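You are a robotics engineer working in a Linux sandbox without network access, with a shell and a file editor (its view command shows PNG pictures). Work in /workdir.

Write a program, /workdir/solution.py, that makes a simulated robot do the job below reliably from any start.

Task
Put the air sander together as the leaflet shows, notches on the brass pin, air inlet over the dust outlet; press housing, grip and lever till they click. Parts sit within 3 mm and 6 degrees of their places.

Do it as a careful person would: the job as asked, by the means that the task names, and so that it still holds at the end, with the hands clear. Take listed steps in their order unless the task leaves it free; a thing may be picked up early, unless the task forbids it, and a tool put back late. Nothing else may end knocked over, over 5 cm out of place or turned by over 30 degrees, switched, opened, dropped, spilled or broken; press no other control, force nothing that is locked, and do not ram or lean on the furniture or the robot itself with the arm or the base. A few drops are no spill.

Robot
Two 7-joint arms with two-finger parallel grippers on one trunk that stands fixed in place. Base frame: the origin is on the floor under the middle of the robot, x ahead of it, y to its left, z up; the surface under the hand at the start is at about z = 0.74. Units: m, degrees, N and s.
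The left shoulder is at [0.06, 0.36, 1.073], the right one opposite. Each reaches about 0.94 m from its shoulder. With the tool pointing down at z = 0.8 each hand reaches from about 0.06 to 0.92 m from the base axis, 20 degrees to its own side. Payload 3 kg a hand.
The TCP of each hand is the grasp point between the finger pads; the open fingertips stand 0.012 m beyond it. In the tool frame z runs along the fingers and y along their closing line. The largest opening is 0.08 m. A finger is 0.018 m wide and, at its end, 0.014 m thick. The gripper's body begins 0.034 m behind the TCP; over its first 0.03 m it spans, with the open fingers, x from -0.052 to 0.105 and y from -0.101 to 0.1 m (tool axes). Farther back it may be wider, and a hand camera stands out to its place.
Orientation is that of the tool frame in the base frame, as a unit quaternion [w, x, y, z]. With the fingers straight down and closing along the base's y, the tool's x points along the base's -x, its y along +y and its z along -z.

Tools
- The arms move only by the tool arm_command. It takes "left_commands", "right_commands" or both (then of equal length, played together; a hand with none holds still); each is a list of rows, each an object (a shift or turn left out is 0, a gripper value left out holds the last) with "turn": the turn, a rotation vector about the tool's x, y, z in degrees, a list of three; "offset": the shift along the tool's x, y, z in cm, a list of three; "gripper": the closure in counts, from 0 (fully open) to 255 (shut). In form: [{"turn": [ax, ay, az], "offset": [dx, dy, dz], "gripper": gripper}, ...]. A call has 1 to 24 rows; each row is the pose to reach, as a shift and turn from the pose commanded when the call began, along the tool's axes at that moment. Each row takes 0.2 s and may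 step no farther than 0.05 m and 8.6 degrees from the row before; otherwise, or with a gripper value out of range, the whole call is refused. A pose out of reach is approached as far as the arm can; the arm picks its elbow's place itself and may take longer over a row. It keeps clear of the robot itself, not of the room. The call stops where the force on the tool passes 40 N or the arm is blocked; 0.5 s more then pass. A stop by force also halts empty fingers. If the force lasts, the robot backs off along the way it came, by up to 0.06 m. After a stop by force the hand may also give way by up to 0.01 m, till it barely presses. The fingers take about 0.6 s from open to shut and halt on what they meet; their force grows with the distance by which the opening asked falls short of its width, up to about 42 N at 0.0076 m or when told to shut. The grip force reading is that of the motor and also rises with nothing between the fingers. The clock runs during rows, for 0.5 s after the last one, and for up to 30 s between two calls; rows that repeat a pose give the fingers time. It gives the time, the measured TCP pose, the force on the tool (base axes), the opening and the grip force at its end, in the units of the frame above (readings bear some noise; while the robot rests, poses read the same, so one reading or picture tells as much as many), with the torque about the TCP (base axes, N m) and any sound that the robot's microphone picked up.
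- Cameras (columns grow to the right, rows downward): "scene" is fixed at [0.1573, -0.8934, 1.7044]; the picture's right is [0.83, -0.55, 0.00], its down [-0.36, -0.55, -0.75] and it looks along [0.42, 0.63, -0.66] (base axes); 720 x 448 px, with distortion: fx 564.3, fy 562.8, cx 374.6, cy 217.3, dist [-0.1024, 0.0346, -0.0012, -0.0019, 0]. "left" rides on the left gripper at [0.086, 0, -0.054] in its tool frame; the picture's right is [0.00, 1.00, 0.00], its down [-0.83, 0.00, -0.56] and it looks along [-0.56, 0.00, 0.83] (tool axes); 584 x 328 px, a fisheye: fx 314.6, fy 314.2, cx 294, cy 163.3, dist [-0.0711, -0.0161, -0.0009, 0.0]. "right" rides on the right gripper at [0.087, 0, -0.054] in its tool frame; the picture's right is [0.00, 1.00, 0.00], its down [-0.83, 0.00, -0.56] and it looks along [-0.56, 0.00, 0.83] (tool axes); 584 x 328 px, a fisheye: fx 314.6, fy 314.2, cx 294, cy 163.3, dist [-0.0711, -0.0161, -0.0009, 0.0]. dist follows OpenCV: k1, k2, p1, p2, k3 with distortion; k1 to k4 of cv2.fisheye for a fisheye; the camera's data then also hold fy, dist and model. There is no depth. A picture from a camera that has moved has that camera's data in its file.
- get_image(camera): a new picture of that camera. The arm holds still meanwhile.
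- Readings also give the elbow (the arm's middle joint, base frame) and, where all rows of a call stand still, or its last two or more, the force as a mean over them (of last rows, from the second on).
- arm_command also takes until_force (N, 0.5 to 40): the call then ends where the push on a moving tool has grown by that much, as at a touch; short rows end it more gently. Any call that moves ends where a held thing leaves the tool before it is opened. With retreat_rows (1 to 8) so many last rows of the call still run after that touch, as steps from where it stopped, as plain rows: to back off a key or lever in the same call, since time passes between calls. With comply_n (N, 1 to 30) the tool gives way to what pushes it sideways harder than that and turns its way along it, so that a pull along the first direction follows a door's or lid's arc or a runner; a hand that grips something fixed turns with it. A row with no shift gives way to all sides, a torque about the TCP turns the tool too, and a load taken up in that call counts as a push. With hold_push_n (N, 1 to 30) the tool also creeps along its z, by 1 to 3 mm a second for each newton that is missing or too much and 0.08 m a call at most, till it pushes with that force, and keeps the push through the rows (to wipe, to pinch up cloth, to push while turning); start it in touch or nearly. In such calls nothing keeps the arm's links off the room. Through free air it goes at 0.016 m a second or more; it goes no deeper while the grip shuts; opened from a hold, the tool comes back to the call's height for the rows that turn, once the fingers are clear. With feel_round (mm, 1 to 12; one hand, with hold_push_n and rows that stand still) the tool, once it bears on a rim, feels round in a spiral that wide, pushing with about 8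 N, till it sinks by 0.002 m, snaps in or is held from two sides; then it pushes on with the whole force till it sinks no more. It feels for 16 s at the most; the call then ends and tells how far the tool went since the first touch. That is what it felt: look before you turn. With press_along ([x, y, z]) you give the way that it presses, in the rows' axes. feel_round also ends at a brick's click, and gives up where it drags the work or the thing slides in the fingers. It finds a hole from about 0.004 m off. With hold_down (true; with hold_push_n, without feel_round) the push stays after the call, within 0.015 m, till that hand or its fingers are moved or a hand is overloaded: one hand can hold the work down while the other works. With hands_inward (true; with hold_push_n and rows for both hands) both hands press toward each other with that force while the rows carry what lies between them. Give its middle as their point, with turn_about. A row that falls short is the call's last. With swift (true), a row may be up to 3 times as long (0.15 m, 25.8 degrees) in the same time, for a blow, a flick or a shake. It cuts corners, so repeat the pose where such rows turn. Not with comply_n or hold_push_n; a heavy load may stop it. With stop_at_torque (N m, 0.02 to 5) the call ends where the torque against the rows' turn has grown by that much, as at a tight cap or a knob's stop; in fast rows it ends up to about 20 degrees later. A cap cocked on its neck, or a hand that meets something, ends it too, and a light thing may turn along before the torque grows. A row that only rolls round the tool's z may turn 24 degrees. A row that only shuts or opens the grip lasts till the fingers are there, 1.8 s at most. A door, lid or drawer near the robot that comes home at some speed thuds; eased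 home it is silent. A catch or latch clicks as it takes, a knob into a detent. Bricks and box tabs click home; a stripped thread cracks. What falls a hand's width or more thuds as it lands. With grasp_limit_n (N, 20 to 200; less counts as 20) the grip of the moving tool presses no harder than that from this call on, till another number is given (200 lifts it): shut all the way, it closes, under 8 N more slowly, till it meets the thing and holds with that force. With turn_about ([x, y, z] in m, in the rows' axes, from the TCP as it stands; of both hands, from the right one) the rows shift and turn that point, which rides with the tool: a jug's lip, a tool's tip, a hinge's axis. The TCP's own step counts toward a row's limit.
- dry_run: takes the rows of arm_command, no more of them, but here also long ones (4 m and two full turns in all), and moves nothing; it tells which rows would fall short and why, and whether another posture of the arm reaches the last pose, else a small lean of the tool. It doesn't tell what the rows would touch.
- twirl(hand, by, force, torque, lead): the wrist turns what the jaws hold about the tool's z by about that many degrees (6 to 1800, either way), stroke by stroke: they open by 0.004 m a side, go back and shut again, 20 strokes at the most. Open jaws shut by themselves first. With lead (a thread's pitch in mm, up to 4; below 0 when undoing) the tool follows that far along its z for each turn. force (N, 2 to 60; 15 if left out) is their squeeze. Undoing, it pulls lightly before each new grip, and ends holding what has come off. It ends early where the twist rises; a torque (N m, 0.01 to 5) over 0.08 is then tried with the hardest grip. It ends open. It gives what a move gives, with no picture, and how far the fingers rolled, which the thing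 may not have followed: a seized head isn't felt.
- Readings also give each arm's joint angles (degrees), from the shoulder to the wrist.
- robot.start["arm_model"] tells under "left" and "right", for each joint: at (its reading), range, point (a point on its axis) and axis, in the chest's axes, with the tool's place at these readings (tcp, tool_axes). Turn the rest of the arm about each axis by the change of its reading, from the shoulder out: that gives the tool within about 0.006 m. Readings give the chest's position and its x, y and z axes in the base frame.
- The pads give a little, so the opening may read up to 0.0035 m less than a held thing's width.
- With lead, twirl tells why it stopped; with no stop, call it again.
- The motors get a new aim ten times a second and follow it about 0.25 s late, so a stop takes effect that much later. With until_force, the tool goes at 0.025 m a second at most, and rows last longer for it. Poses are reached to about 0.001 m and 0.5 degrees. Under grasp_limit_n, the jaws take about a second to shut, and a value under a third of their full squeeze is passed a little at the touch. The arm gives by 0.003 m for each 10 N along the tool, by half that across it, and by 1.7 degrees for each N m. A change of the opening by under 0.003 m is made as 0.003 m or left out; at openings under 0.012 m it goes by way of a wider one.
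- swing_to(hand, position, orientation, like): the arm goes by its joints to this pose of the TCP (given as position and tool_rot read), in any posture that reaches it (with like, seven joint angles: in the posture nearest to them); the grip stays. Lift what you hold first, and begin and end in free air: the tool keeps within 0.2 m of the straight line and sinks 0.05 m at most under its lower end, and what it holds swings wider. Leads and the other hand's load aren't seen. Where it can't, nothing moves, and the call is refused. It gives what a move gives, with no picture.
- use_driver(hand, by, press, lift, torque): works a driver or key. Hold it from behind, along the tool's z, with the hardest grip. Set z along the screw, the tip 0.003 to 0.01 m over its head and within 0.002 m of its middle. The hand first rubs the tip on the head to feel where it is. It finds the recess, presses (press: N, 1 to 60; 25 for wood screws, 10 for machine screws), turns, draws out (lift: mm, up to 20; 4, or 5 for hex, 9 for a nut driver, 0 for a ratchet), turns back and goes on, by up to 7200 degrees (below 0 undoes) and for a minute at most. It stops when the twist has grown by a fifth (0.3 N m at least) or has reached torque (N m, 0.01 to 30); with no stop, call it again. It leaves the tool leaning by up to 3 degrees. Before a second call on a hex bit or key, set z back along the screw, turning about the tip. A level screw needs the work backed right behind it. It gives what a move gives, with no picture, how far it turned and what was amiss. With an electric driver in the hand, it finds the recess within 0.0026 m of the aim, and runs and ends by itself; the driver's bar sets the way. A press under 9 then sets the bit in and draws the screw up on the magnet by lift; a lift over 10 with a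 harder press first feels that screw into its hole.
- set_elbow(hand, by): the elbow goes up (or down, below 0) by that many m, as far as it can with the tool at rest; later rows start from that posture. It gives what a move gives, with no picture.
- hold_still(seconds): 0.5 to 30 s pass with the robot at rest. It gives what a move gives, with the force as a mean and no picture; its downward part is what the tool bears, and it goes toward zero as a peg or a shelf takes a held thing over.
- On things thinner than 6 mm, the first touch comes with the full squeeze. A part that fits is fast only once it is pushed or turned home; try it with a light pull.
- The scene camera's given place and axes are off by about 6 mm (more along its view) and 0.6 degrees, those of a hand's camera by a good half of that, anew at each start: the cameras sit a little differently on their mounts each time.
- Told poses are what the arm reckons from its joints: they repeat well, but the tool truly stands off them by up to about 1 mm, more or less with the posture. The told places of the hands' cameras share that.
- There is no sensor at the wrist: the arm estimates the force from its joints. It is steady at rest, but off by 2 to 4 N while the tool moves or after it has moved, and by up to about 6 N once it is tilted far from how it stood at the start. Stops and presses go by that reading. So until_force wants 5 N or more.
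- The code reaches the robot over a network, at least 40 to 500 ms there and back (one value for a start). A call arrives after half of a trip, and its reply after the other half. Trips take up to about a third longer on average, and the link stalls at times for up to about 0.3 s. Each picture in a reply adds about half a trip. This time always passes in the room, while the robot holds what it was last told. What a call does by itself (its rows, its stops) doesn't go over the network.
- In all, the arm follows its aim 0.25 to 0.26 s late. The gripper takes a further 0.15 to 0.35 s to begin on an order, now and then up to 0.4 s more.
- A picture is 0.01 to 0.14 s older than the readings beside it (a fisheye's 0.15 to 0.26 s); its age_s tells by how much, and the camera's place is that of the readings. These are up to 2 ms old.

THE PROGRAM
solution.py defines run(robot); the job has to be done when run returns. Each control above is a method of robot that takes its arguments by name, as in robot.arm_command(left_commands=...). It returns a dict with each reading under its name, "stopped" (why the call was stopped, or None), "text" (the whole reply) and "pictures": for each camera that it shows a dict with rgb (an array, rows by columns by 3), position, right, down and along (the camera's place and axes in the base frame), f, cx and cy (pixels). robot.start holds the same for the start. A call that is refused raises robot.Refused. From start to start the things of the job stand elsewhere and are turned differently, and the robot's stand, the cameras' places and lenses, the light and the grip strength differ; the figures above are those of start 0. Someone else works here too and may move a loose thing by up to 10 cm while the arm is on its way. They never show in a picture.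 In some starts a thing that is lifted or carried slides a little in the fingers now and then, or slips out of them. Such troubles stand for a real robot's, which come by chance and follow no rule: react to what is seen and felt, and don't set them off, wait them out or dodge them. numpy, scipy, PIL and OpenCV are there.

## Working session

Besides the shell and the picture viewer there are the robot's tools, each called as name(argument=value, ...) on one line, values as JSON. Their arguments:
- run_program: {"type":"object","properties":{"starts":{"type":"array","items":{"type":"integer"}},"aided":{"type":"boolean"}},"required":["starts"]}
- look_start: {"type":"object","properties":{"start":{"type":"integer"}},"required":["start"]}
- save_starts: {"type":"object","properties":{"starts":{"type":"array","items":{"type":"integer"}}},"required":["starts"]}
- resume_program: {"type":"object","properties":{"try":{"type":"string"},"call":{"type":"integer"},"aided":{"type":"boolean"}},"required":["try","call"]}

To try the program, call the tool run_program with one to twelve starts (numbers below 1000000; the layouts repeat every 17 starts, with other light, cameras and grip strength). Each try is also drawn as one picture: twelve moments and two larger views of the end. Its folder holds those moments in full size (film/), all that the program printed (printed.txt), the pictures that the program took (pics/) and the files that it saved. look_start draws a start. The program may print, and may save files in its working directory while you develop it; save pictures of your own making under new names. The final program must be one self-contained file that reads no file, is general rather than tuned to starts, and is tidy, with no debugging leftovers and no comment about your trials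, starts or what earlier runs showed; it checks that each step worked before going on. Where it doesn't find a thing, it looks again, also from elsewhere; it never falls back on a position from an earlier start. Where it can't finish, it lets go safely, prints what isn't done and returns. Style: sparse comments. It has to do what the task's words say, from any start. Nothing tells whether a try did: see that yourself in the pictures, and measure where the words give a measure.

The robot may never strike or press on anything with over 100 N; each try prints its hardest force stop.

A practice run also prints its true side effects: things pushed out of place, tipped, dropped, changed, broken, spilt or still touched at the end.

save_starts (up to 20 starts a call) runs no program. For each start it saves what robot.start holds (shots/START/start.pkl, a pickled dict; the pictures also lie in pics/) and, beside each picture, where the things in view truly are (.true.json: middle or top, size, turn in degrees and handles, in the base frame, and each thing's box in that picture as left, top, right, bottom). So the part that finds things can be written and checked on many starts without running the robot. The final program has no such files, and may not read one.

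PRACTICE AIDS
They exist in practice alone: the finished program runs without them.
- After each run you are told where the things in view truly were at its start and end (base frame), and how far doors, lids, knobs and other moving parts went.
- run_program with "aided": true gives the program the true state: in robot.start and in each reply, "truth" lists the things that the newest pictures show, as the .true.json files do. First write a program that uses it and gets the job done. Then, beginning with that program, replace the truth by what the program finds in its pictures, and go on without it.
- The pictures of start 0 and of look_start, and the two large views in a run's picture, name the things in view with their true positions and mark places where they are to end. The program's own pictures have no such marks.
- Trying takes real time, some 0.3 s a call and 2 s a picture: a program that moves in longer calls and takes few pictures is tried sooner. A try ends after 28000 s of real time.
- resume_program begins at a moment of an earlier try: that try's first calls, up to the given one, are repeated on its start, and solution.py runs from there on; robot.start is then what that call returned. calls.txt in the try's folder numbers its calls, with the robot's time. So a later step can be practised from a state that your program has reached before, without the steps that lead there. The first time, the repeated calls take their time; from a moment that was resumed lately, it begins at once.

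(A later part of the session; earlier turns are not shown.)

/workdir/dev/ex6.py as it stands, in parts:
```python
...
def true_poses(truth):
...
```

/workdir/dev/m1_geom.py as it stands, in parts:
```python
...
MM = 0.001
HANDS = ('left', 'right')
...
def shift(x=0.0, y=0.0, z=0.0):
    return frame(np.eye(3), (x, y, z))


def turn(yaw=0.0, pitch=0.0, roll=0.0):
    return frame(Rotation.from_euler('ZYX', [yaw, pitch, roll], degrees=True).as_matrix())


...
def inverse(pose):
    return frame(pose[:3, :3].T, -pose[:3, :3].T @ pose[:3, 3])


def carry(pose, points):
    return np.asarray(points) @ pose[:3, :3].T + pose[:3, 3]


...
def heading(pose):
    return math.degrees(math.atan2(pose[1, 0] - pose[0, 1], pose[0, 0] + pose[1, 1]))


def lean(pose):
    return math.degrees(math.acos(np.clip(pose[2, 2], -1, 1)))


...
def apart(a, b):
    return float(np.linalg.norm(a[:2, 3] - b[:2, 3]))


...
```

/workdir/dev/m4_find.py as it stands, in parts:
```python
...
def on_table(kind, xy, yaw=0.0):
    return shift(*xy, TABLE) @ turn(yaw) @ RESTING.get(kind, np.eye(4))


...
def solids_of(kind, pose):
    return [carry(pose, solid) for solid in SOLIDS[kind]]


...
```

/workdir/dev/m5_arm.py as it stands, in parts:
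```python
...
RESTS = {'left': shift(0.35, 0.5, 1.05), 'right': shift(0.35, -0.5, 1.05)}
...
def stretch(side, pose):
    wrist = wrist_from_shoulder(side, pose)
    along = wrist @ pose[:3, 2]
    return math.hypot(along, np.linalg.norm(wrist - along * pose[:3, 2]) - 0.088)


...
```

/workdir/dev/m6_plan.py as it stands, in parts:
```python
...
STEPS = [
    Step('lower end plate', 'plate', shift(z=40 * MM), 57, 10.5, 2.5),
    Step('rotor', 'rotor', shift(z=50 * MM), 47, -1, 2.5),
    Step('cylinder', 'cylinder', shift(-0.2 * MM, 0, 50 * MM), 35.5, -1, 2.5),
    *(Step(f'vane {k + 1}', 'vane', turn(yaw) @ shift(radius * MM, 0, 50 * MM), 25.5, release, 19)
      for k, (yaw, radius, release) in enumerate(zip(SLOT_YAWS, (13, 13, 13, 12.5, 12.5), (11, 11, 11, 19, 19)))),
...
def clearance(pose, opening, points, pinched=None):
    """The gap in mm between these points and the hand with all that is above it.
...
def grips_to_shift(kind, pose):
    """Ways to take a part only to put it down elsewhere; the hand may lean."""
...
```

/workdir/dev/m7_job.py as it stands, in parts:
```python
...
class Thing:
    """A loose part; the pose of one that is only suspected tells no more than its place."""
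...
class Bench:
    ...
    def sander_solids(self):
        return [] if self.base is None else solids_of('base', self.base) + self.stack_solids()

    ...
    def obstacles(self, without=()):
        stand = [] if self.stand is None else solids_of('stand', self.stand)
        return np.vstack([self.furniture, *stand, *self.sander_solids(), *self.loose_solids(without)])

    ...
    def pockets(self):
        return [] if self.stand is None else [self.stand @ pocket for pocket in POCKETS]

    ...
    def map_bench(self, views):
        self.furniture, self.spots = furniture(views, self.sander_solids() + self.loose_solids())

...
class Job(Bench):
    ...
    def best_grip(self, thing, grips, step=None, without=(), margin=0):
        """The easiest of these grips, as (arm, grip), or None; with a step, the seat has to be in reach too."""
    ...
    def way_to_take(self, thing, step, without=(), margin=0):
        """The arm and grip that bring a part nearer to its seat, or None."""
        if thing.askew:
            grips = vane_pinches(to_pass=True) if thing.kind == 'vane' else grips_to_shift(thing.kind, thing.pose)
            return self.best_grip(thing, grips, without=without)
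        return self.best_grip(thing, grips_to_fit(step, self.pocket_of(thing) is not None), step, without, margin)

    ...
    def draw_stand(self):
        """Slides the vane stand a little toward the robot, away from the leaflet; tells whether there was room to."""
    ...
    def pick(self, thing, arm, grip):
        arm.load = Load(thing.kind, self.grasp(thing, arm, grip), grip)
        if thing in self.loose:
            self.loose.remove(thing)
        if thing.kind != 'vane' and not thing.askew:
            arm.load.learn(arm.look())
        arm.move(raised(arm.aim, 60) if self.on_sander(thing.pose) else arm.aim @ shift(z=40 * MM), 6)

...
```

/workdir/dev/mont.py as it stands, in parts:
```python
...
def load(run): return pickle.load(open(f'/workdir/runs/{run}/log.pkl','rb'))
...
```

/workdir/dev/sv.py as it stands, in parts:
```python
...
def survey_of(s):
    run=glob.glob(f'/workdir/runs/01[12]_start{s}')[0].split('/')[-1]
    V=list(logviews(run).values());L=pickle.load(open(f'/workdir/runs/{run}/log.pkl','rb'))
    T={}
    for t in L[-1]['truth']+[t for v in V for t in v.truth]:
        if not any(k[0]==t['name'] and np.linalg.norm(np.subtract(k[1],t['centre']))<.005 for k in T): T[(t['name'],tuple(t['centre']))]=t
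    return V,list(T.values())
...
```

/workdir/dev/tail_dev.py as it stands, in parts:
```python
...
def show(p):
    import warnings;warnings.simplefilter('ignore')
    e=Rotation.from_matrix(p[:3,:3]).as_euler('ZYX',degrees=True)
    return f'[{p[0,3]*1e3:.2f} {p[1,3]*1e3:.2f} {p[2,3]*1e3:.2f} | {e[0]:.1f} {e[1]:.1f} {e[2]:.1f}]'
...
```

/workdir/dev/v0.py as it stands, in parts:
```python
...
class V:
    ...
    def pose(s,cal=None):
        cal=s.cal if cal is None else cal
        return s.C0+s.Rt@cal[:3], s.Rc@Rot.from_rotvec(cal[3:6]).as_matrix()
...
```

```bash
        """Measures a fitted part anew; tells whether it could be seen."""
        index = self.index_of(kind)
        hidden = [*hidden, *(self.posts(75) if kind == 'rotor' else ())]
        pose, share = fit(EDGES[kind], self.base @ self.stack[index][1], [view], (1, 1, 0, 0, 0, 3), (4, 3, 2), hidden)
        if share > 0.5:
            self.stack[index] = (kind, inverse(self.base) @ pose)
        return share > 0.5

    def align_rotor(self, arm):
        """Turns the rotor back to its place by the held vane, which is engaged in it."""
        index = self.index_of('rotor')
        yaw = heading(self.stack[index][1])
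        if abs(yaw) > 3:
            arm.glide(self.base @ turn(-yaw) @ inverse(self.base) @ arm.aim, 1, until_force=10)
            self.stack[index] = ('rotor', STEPS[index].seat)

    def insert(self, arm, step, twirl):
        """Lowers the held part onto its seat; where it catches, aims anew a little to the side."""
        if step.kind == 'vane':
            tolerance, force, offsets = (0.5, 0.12), 7, [(0, 0), (0.3, 0), (0.9, 0.35), (-0.6, -0.35)]
        else:
            tolerance, force, offsets = (0.25, 0.25), 13, [(0, 0), (0, 0), (0.7, 0), (-0.7, 0), (0, 0.7), (0, -0.7)]
        for x, y in offsets:
            hand = self.aim_point(arm, step, twirl) @ turn(-twirl) @ shift(x * MM, y * MM) @ turn(twirl) @ inverse(arm.load.held)
            if apart(arm.aim, hand) > 20 * MM:
                arm.move(raised(hand, step.entry + 45), 20)
            arm.move(raised(hand, step.entry + 9), 10)
            arm.home_in(raised(hand, step.entry + 2), tolerance)
            left = arm.lower(raised(hand, step.release), 1.0 if step.entry < 30 else 1.5, force) + step.release
            if left < (step.release + 3 if step.kind == 'vane' else max(step.proud, step.release + 2.5)):
                if step.kind == 'vane':
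                    self.align_rotor(arm)
                return self.let_go(arm)
            arm.move(raised(arm.aim, step.entry + 6 - left), 4)
            if not arm.load.steady:
                break
        raise Trouble(f'the {step.name} does not go on')

    def on_axis(self, step, view):
        """The pose in which a view shows this step's part on its seat or above it, or None."""
        if step.kind == 'vane':
            self.refit('rotor', view)
            return self.seat_of(step) if in_slot(view, self.seat_of(step), self.posts(75)) else None
        shape, seat = partial(fitted_edges, step.kind, not self.stack), self.seat_of(step)
        yaws = {'rotor': range(-36, 36, 6), 'housing': range(-20, 21, 5)}.get(step.kind, (0,))
        shifts = np.mgrid[-1:2, -1:2, 0:step.entry + 3].reshape(3, -1).T * MM
        hidden = [] if step.kind in PRESSED else self.posts(min(PIN_TOP, step.seat[2, 3] / MM + HEIGHTS[step.kind]))
        scores = np.array([contrast(view, shape, seat @ turn(yaw), shifts, hidden) for yaw in yaws])
        which, where = np.unravel_index((scores - 0.05 * (shifts[:, 2] > 2 * MM)).argmax(), scores.shape)
        tilt = 0.5 if shifts[where, 2] < 3 * MM else 4
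        pose, share = fit(shape, shift(*shifts[where]) @ seat @ turn(yaws[which]), [view], (0.6, 0.6, 3, tilt, tilt, 3),
                          (6, 4, 3, 2), hidden)
        return pose if share > 0.62 else None

    def examine(self, step):
        """The pose of this step's part if it is on the sander, from up to three views."""
        near = [arm for arm in self.arms if apart(arm.aim, self.seat_of(step)) < 30 * MM and lean(arm.aim) < 10
                and 60 * MM < arm.aim[2, 3] - self.seat_of(step)[2, 3] < 0.14]
        others = self.views_of(place_of(self.seat_of(step)), 90 + HEIGHTS[step.kind], tried=[arm.aim for arm in near])
        for arm, view in itertools.islice(itertools.chain(((arm, arm.look()) for arm in near), others), 3):
            if not self.locate_base(view):
                self.find_base(arm)
            elif (pose := self.on_axis(step, view)) is not None:
                return pose
        return None

E
python3 - <<'E'
s=open('/workdir/dev/old2/m7_job.py').read()
a=s.index("    def is_on(self");b=s.index("    def advance(self")
open('/workdir/dev/m7_job.py','a').write(s[a:b])
E
cat >> m7_job.py <<'E'
    def advance(self, step):
        """Does the next thing that this step needs; tells whether its part is now fitted."""
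        pose = self.examine(step) if self.brought else None
        if pose is not None and self.is_on(step, pose):
            if step.kind in PRESSED:
                self.press(step)
            self.stack.append((step.kind, step.seat))
            return True
        if pose is None and self.brought:
            self.brought = False
            if self.missing(step.kind) > 0:
                self.search(step.kind, self.last_seen)
        thing = self.find(step.kind) if pose is None else Thing(step.kind, pose)
        if self.pocket_of(thing) is not None and not self.way_to_take(thing, step, margin=6) and self.draw_stand():
            return False
        way = self.way_to_take(thing, step)
        if way is None:
            self.make_way(thing, step)
            return False
        arm, grip = way
        self.pick(thing, arm, grip)
        if thing.askew:
            if step.kind != 'vane':
                self.put_aside(arm)
                return False
            arm, grip = self.hand_over(arm, step)
        self.brought, self.last_seen = True, place_of(self.base)
        self.insert(arm, step, grip.twirl)
        return False

    def prepare(self):
        views = self.survey()
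        if self.base is None:
            raise Trouble('the base cannot be found')
        for arm in self.arms:
            if not arm.mounting.any():
                self.calibrate(arm)
        self.map_bench(views)
        return True

    def empty_hands(self):
        for arm in self.arms:
            if arm.load:
                self.put_aside(arm)

    def persist(self, action, tries):
        """Repeats an action, from whatever state the last try left, until it tells that it is done."""
        self.brought, searched = False, False
        for _ in range(tries):
            try:
                self.empty_hands()
                if action():
                    return
            except Missing:
                if searched:
                    raise
                self.brought, self.last_seen, self.duds, searched = True, place_of(self.base), [], True
            except Dropped as trouble:
                print(trouble)
                self.brought, self.last_seen = True, trouble.place
            except Trouble as trouble:
                print(trouble)
        raise Trouble('it has not worked after many tries')

    def work(self):
        self.persist(self.prepare, 4)
        for step in STEPS:
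            self.persist(partial(self.advance, step), 20)

E
python3 - <<'E'
s=open('/workdir/dev/old2/m7_job.py').read()
a=s.index("    def withdraw(self")
open('/workdir/dev/m7_job.py','a').write(s[a:])
s=open('/workdir/dev/tail_dev.py').read()
s=s.replace("'stack_solids','solids','obstacles'","'stack_solids','sander_solids','loose_solids','posts','lookalikes','on_stand','pockets','pocket_of','screened','move_stand','update_stand','index_of','confirm','align_rotor','on_axis','grasp','obstacles'")
s=s.replace("('settle','fit_fallen')","('settle','locate','find_stand','<listcomp>')").replace("'lies_flat'","'<genexpr>'").replace("fit_fallen=_outer(fit_fallen,'fallen')","locate=_outer(locate,'locate');in_slot=_outer(in_slot,'in_slot')")
s=s.replace("loose=[(t.kind,t.pose) for t in JOB[0].loose]","stand=JOB[0].stand,loose=[(t.kind,t.pose) for t in JOB[0].loose]")
s=s.replace("    e=Rotation.from_matrix(p[:3,:3]).as_euler('ZYX',degrees=True)","    import warnings;warnings.simplefilter('ignore')\n    e=Rotation.from_matrix(p[:3,:3]).as_euler('ZYX',degrees=True)")
open('/workdir/dev/tail_dev.py','w').write(s)
E
./build.sh; python3 -m pyflakes /workdir/solution.py 2>&1 | head; cat p1.py
```

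```text
2100 /workdir/solution.py
python3.13: No module named pyflakes
from sv import *
import time
class Fake:
    start=pickle.load(open('/workdir/shots/0/start.pkl','rb'))
for s in range(34,51):
    V,tr=survey_of(s);W=true_poses(tr);J=Job(Fake())
    for a in J.arms: a.aim=RESTS[a.side]
    J.base=W['base'][0];J.loose=[Thing(k,on_table(k,p[:2,3],heading(p))) for k,v in W.items() if k!='base' for p in v];J.map_bench(V);t=time.time()
    line=f'{s%17} spots {len(J.spots)}'
    for st in STEPS:
        th=min([x for x in J.loose if x.kind==st.kind],key=lambda o:o.pose[0,3]-.2*o.pose[1,3])
        g=J.way_to_take(th,st)
        if g: line+=f' {st.kind[:2]}{g[0].side[0].upper()}'+(f'{lean(th.pose@g[1].pick):.0f}' if st.kind=='vane' else f'{heading(g[1].pick):.0f}' if st.kind=='lever' else '')
        else:
            g=J.best_grip(th,grips_to_shift(st.kind,th.pose))
            if g: line+=f' *{st.kind}:shift{lean(th.pose@g[1].pick):.0f}w{g[1].width}*'
            else:
                b=[o.kind for o in J.loose if o is not th and o.kind!='vane' and J.way_to_take(th,st,(o,))];line+=f' *{st.kind}:blocked{b}*'
        J.loose.remove(th);J.stack.append((st.kind,st.seat))
    print(line,f'{time.time()-t:.1f}s')
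```

```bash
cd /workdir/dev; cat > p1.py <<'E'
from sv import *
import time
class Fake:
    start=pickle.load(open('/workdir/shots/0/start.pkl','rb'))
def world(s):
    V,tr=survey_of(s);W=true_poses(tr);J=Job(Fake())
    for a in J.arms: a.aim=RESTS[a.side]
    t=[t for t in tr if t['name']=='vane stand'][0];J.stand=on_table('stand',t['centre'][:2],t['yaw'])
    J.base=W['base'][0];J.loose=[Thing(k,on_table(k,p[:2,3],heading(p))) for k,v in W.items() if k not in('base','vane') for p in v]+[Thing('vane',p) for p in J.pockets()];J.map_bench(V)
    return J
class Done(Exception): pass
if __name__=='__main__':
  for s in range(34,51):
    J=world(s);t=time.time()
    line=f'{s%17} spots {len(J.spots)}'
    def grasp(th,arm,g):
        global line
        line+=f' <{arm.side[0]} x{g.pick[0,3]*1e3:.0f} p{lean(g.pick):.0f} gap{clearance(th.pose@g.pick,26,J.obstacles(),18.3):.0f}'
        arm.aim=arm.pose=th.pose@g.pick
        def glide(t,*a,**k):
            global line
            line+=f' drag{apart(t,arm.aim)*1e3:.0f}>';arm.aim=arm.pose=t
        arm.glide=glide;arm.set_opening=lambda *a:0;arm.move=lambda *a:setattr(arm,'aim',RESTS[arm.side])
        return g.held
    J.grasp=grasp
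    for st in STEPS:
        th=min([x for x in J.loose if x.kind==st.kind],key=lambda o:o.pose[0,3]-.2*o.pose[1,3])
        if st.kind=='vane' and not J.way_to_take(th,st,margin=6):
            if not J.draw_stand(): line+=' NODRAW'
        g=J.way_to_take(th,st)
        if g: line+=f' {st.kind[:2]}{g[0].side[0].upper()}'+(f'{lean(th.pose@g[1].pick):.0f}/{clearance(th.pose@g[1].pick,28,J.obstacles((th,)),2.1):.0f}' if st.kind=='vane' else f'{heading(g[1].pick):.0f}' if st.kind=='lever' else '')
        else:
            g=J.best_grip(th,grips_to_shift(st.kind,th.pose))
            if g: line+=f' *{st.kind}:shift{lean(th.pose@g[1].pick):.0f}w{g[1].width}*'
            else:
                b=[o.kind for o in J.loose if o is not th and o.kind!='vane' and J.way_to_take(th,st,(o,))];line+=f' *{st.kind}:blocked{b}*'
        J.loose.remove(th);J.stack.append((st.kind,st.seat))
    print(line)
E
python3 p1.py
```

```text
0 spots 1095 plL roL cyL <r x0 p0 gap22 drag28> vaR0/4 vaR4/20 vaR4/20 vaR4/20 vaR4/20 plL beL hoR grL *lever:shift4w20.5*
1 spots 939 plL roL cyL vaL0/32 vaL0/30 vaR0/25 vaR0/23 vaR0/22 plL beL hoR grL leR0
2 spots 969 plL roL cyR <r x0 p0 gap22 drag32> vaR0/29 vaR0/29 vaR0/29 vaR0/29 vaR0/29 plL beR hoR grL leR180
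3 spots 1084 plL roL cyL vaR4/11 vaR4/14 vaR4/14 vaR4/18 vaR0/16 plL beL hoL grL leR180
4 spots 948 plL roL cyL vaL0/38 vaR0/38 vaL0/32 vaR0/38 vaR0/24 plL beL hoR grL leR0
5 spots 1107 plL roL cyL vaR4/23 vaR0/34 vaR0/38 vaR0/38 vaR0/54 plL beL hoL grL *lever:shift0w70*
6 spots 1122 plR roL cyL <r x0 p10 gap17 drag20> *vane:shift14w9.100000000000001* NODRAW *vane:shift14w9.100000000000001* NODRAW *vane:shift0w9.100000000000001* vaR4/9 vaR4/14 plL beL hoR grL leR180
7 spots 1096 plL roL cyL vaR0/34 vaR0/38 vaR0/38 vaR0/38 vaR0/54 plL beL hoR grL *lever:shift14w20.5*
8 spots 958 plL roR cyL vaR0/35 vaR0/38 vaR0/38 vaR0/38 vaR0/45 plL beL hoR grL leR0
9 spots 1025 plL roL cyR vaR4/10 vaR4/10 vaR4/10 vaR4/10 vaR0/17 plR beL hoR grL *lever:shift14w20.5*
10 spots 956 plL roL cyL <r x0 p0 gap22 drag32> vaR0/25 vaR0/25 vaL0/25 vaR0/25 vaR0/25 plL beL hoL grL leR0
11 spots 1108 plL roL cyL vaL4/35 vaR0/21 vaR4/16 vaR4/9 vaR4/7 plL beL hoL grL leR0
12 spots 1137 plR roL cyL vaR0/18 <r x0 p0 gap9 drag13> vaR4/6 NODRAW vaR4/6 NODRAW vaR4/6 NODRAW vaR4/6 plL beL hoR grL leR180
13 spots 1026 plR roR cyL vaR0/26 vaR0/37 vaR0/38 vaR0/38 vaR0/54 plL beL hoR grL leL180
14 spots 1097 plL *rotor:shift20w32.9* *cylinder:shift20w47.4* vaR4/6 vaR4/2 <r x0 p0 gap22 drag32> vaR4/22 vaR4/18 vaR4/14 *plate:shift10w46.8* beL hoR grR leR180
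15 spots 1081 plL roL cyL <r x0 p0 gap22 drag24> vaR0/22 vaR0/22 vaR0/22 vaR0/30 vaR0/54 plL *bearing:shift20w22.4* hoR grL leR180
16 spots 1149 plL roR cyL vaR0/38 vaR0/38 vaR0/38 vaR0/38 vaR0/54 plL beL hoR grL leR180
```

```bash
cd /workdir/dev; cat > p4.py <<'E'
from p1 import *
for s in (34,40,46,48,37,45,43,49):
    J=world(s);J.stack=[(x.kind,x.seat) for x in STEPS[:3]]
    for k in ('plate','rotor','cylinder'): J.loose.remove(min([x for x in J.loose if x.kind==k],key=lambda o:o.pose[0,3]-.2*o.pose[1,3]))
    tw=-math.copysign(1,J.stand[0,1]);print('layout',s%17,show(J.stand))
    for name,P in [('furn',J.furniture),('sander',np.vstack(J.sander_solids()))]+[(t.kind,np.vstack(solids_of(t.kind,t.pose))) for t in J.loose if t.kind!='vane']:
        x,y,_=carry(inverse(J.stand),P).T/MM;m=(np.abs(x)<108)&(tw*y>0)
        if m.any() and (tw*y[m]).min()<75: print('   in front:',name,round((tw*y[m]).min()-23.5))
    for d in (0,15,30):
      line=f' drag {d}:'
      for k in sorted(J.pockets(),key=lambda p:-p[1,3]):
        p=shift(*J.stand[:3,1]*tw*d*MM)@k;p=p if abs(heading(p)-90)<90 else p@turn(180);hand=p@shift(z=29.5*MM)
        o=min([(clearance(hand,28,np.vstack(solids_of(t.kind,t.pose)),2.1),t.kind[:3]) for t in J.loose if t.kind!='vane'])
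        line+=f' [F{clearance(hand,28,J.furniture,2.1):.0f} S{clearance(hand,28,np.vstack(J.sander_solids()),2.1):.0f}'+(f' {o[1]}{o[0]:.0f}' if o[0]<20 else '')+f' r{min(stretch(h,hand) for h in HANDS)*1e3:.0f}]'
      print(line)
E
python3 p4.py
```

```text
layout 0 [791.00 -194.00 740.00 | -89.0 0.0 0.0]
   in front: furn 33
 drag 0: [F-4 S15 r688] [F-9 S41 r677] [F-9 S54 r668] [F-9 S60 r661] [F-9 S60 r656]
 drag 15: [F6 S5 r674] [F2 S37 r662] [F2 S45 r653] [F2 S60 r646] [F2 S60 r641]
 drag 30: [F18 S1 r660] [F14 S34 r648] [F14 S40 r639] [F14 S60 r631] [F14 S60 r626]
layout 6 [832.00 -133.00 740.00 | -88.0 0.0 0.0]
   in front: furn 24
 drag 0: [F10 S60 hou5 r746] [F10 S60 hou5 r733] [F10 S60 hou5 r722] [F31 S60 hou9 r713] [F54 S60 r706]
 drag 15: [F24 S51 hou3 r732] [F24 S58 hou3 r719] [F24 S60 hou3 r708] [F42 S60 hou3 r699] [F54 S60 hou12 r692]
 drag 30: [F37 S42 hou2 r718] [F37 S47 hou2 r705] [F37 S60 hou2 r694] [F52 S60 hou2 r684] [F54 S60 hou6 r677]
layout 12 [759.00 -143.00 740.00 | -92.0 0.0 0.0]
   in front: housing 17
 drag 0: [F43 S18 r680] [F42 S18 hou5 r664] [F42 S19 hou2 r650] [F42 S38 hou2 r638] [F42 S60 hou2 r628]
 drag 15: [F56 S3 r667] [F56 S3 hou5 r650] [F56 S5 hou2 r636] [F56 S31 hou2 r624] [F54 S60 hou-4 r614]
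 drag 30: [F60 S-12 r653] [F60 S-12 hou5 r637] [F60 S-5 hou2 r622] [F60 S28 hou2 r610] [F54 S59 hou-10 r599]
layout 14 [837.00 -270.00 740.00 | -81.0 0.0 0.0]
   in front: furn 46
 drag 0: [F-0 S60 r701] [F-3 S60 r699] [F-8 S60 r700] [F-10 S60 r703] [F-15 S60 r707]
 drag 15: [F12 S60 r686] [F7 S60 r685] [F2 S60 r685] [F-2 S60 r688] [F-4 S60 r693]
 drag 30: [F25 S59 hou11 r671] [F19 S60 hou11 r670] [F14 S60 r670] [F8 S60 r673] [F6 S60 r678]
layout 3 [751.00 -209.00 740.00 | -89.0 0.0 0.0]
   in front: furn 41
 drag 0: [F6 S60 hou17 r646] [F7 S60 r635] [F7 S60 r626] [F12 S60 r619] [F16 S60 r615]
 drag 15: [F18 S60 hou17 r631] [F20 S60 r620] [F20 S60 r611] [F24 S60 r604] [F29 S60 r600]
 drag 30: [F31 S60 hou17 r617] [F33 S60 r606] [F33 S60 r597] [F37 S60 r590] [F42 S60 r585]
layout 11 [797.00 -86.00 740.00 | -73.0 0.0 0.0]
 drag 0: [F30 S60 r713] [F20 S60 r707] [F12 S60 r704] [F4 S60 r703] [F1 S60 r703]
 drag 15: [F43 S59 r698] [F32 S60 r693] [F22 S60 r689] [F16 S60 r688] [F13 S60 r689]
 drag 30: [F55 S58 r683] [F45 S60 r678] [F35 S60 r674] [F28 S60 r673] [F27 S60 r674]
layout 9 [692.00 -268.00 740.00 | -88.0 0.0 0.0]
   in front: furn 35
   in front: housing 49
 drag 0: [F53 S55 hou5 r571] [F53 S60 hou5 r564] [F53 S60 hou5 r558] [F54 S60 hou5 r555] [F54 S60 r554]
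 drag 15: [F57 S44 hou2 r557] [F54 S54 hou2 r549] [F54 S60 hou2 r543] [F54 S60 hou5 r540] [F54 S60 r540]
 drag 30: [F57 S36 hou2 r543] [F54 S47 hou-2 r534] [F54 S60 hou-3 r529] [F54 S60 hou5 r525] [F54 S60 r525]
layout 15 [833.00 -192.00 740.00 | -85.0 0.0 0.0]
   in front: furn 29
 drag 0: [F1 S40 r723] [F1 S57 r715] [F1 S60 r709] [F14 S60 r705] [F44 S60 r703]
 drag 15: [F14 S34 r708] [F14 S54 r700] [F14 S60 r694] [F25 S60 r690] [F51 S60 r688]
 drag 30: [F27 S32 r694] [F27 S53 r686] [F27 S60 r679] [F36 S60 r675] [F54 S60 r673]
```

```bash
cd /workdir/dev; ls; wc -l m*.py; cat build.sh; cat t.sh
```

```text
a.png
b.png
b1.py
b2.py
build.sh
c.png
calL.npy
cal_005_start0_left.npy
cal_005_start0_right.npy
cal_005_start3_left.npy
cal_005_start3_right.npy
cal_005_start9_left.npy
cal_005_start9_right.npy
calls.py
col.py
col2.py
d.png
d1.py
dv.py
e1.py
ex1.py
ex2.py
ex3.py
ex4.py
ex5.py
ex6.py
ex7.py
ex8.py
exp.sh
f1.py
f2.py
f3.py
g1.py
g2.py
g3.py
g4.py
g5.py
g6.py
h1.py
l1.py
l2.py
l3.py
l4.py
lay.py
lib0.py
lib1.py
m0.png
m12.png
m1_geom.py
m2_view.py
m3_parts.py
m4.png
m4_find.py
m5_arm.py
m6_plan.py
m7_job.py
m8.png
m8_run.py
mont.py
moves.py
old1
old2
p1.py
p2.py
p3.py
p4.py
pics.py
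s1.py
slips.py
st.py
sv.py
t.sh
tab.py
tail_dev.py
v0.py
v1.py
v2.py
v3.py
v4.py
v5.py
v6.py
v7.py
v8.py
v9.py
vanes.pkl
vl.py
  116 m1_geom.py
  295 m2_view.py
  171 m3_parts.py
  316 m4_find.py
  174 m5_arm.py
  159 m6_plan.py
  769 m7_job.py
   11 m8_run.py
   13 mont.py
   14 moves.py
 2038 total
#!/bin/bash
cd /workdir/dev
cat m1_geom.py m2_view.py m3_parts.py m4_find.py m5_arm.py m6_plan.py m7_job.py m8_run.py > /workdir/solution.py
[ "$1" = final ] || cat tail_dev.py >> /workdir/solution.py
python3 -m py_compile /workdir/solution.py && wc -l /workdir/solution.py; rm -rf /workdir/__pycache__
#!/bin/bash
# t.sh RUN from to : compact trace
awk -v a=$2 -v b=$3 '$1>=a && $1<=b' /workdir/runs/$1/trace.txt | sed 's/the force on the tool changed by as much as was asked; the commanded pose now lies on the row.s line, as far along as the tool got/touch/; s/ 0\.0 0\.0\]/]/g; s/  */ /g' | grep -v "> aim_point\|= inspect\|= find\|> find\|> let_go\|= advance\|touch$" | cut -c1-${4:-130}
```

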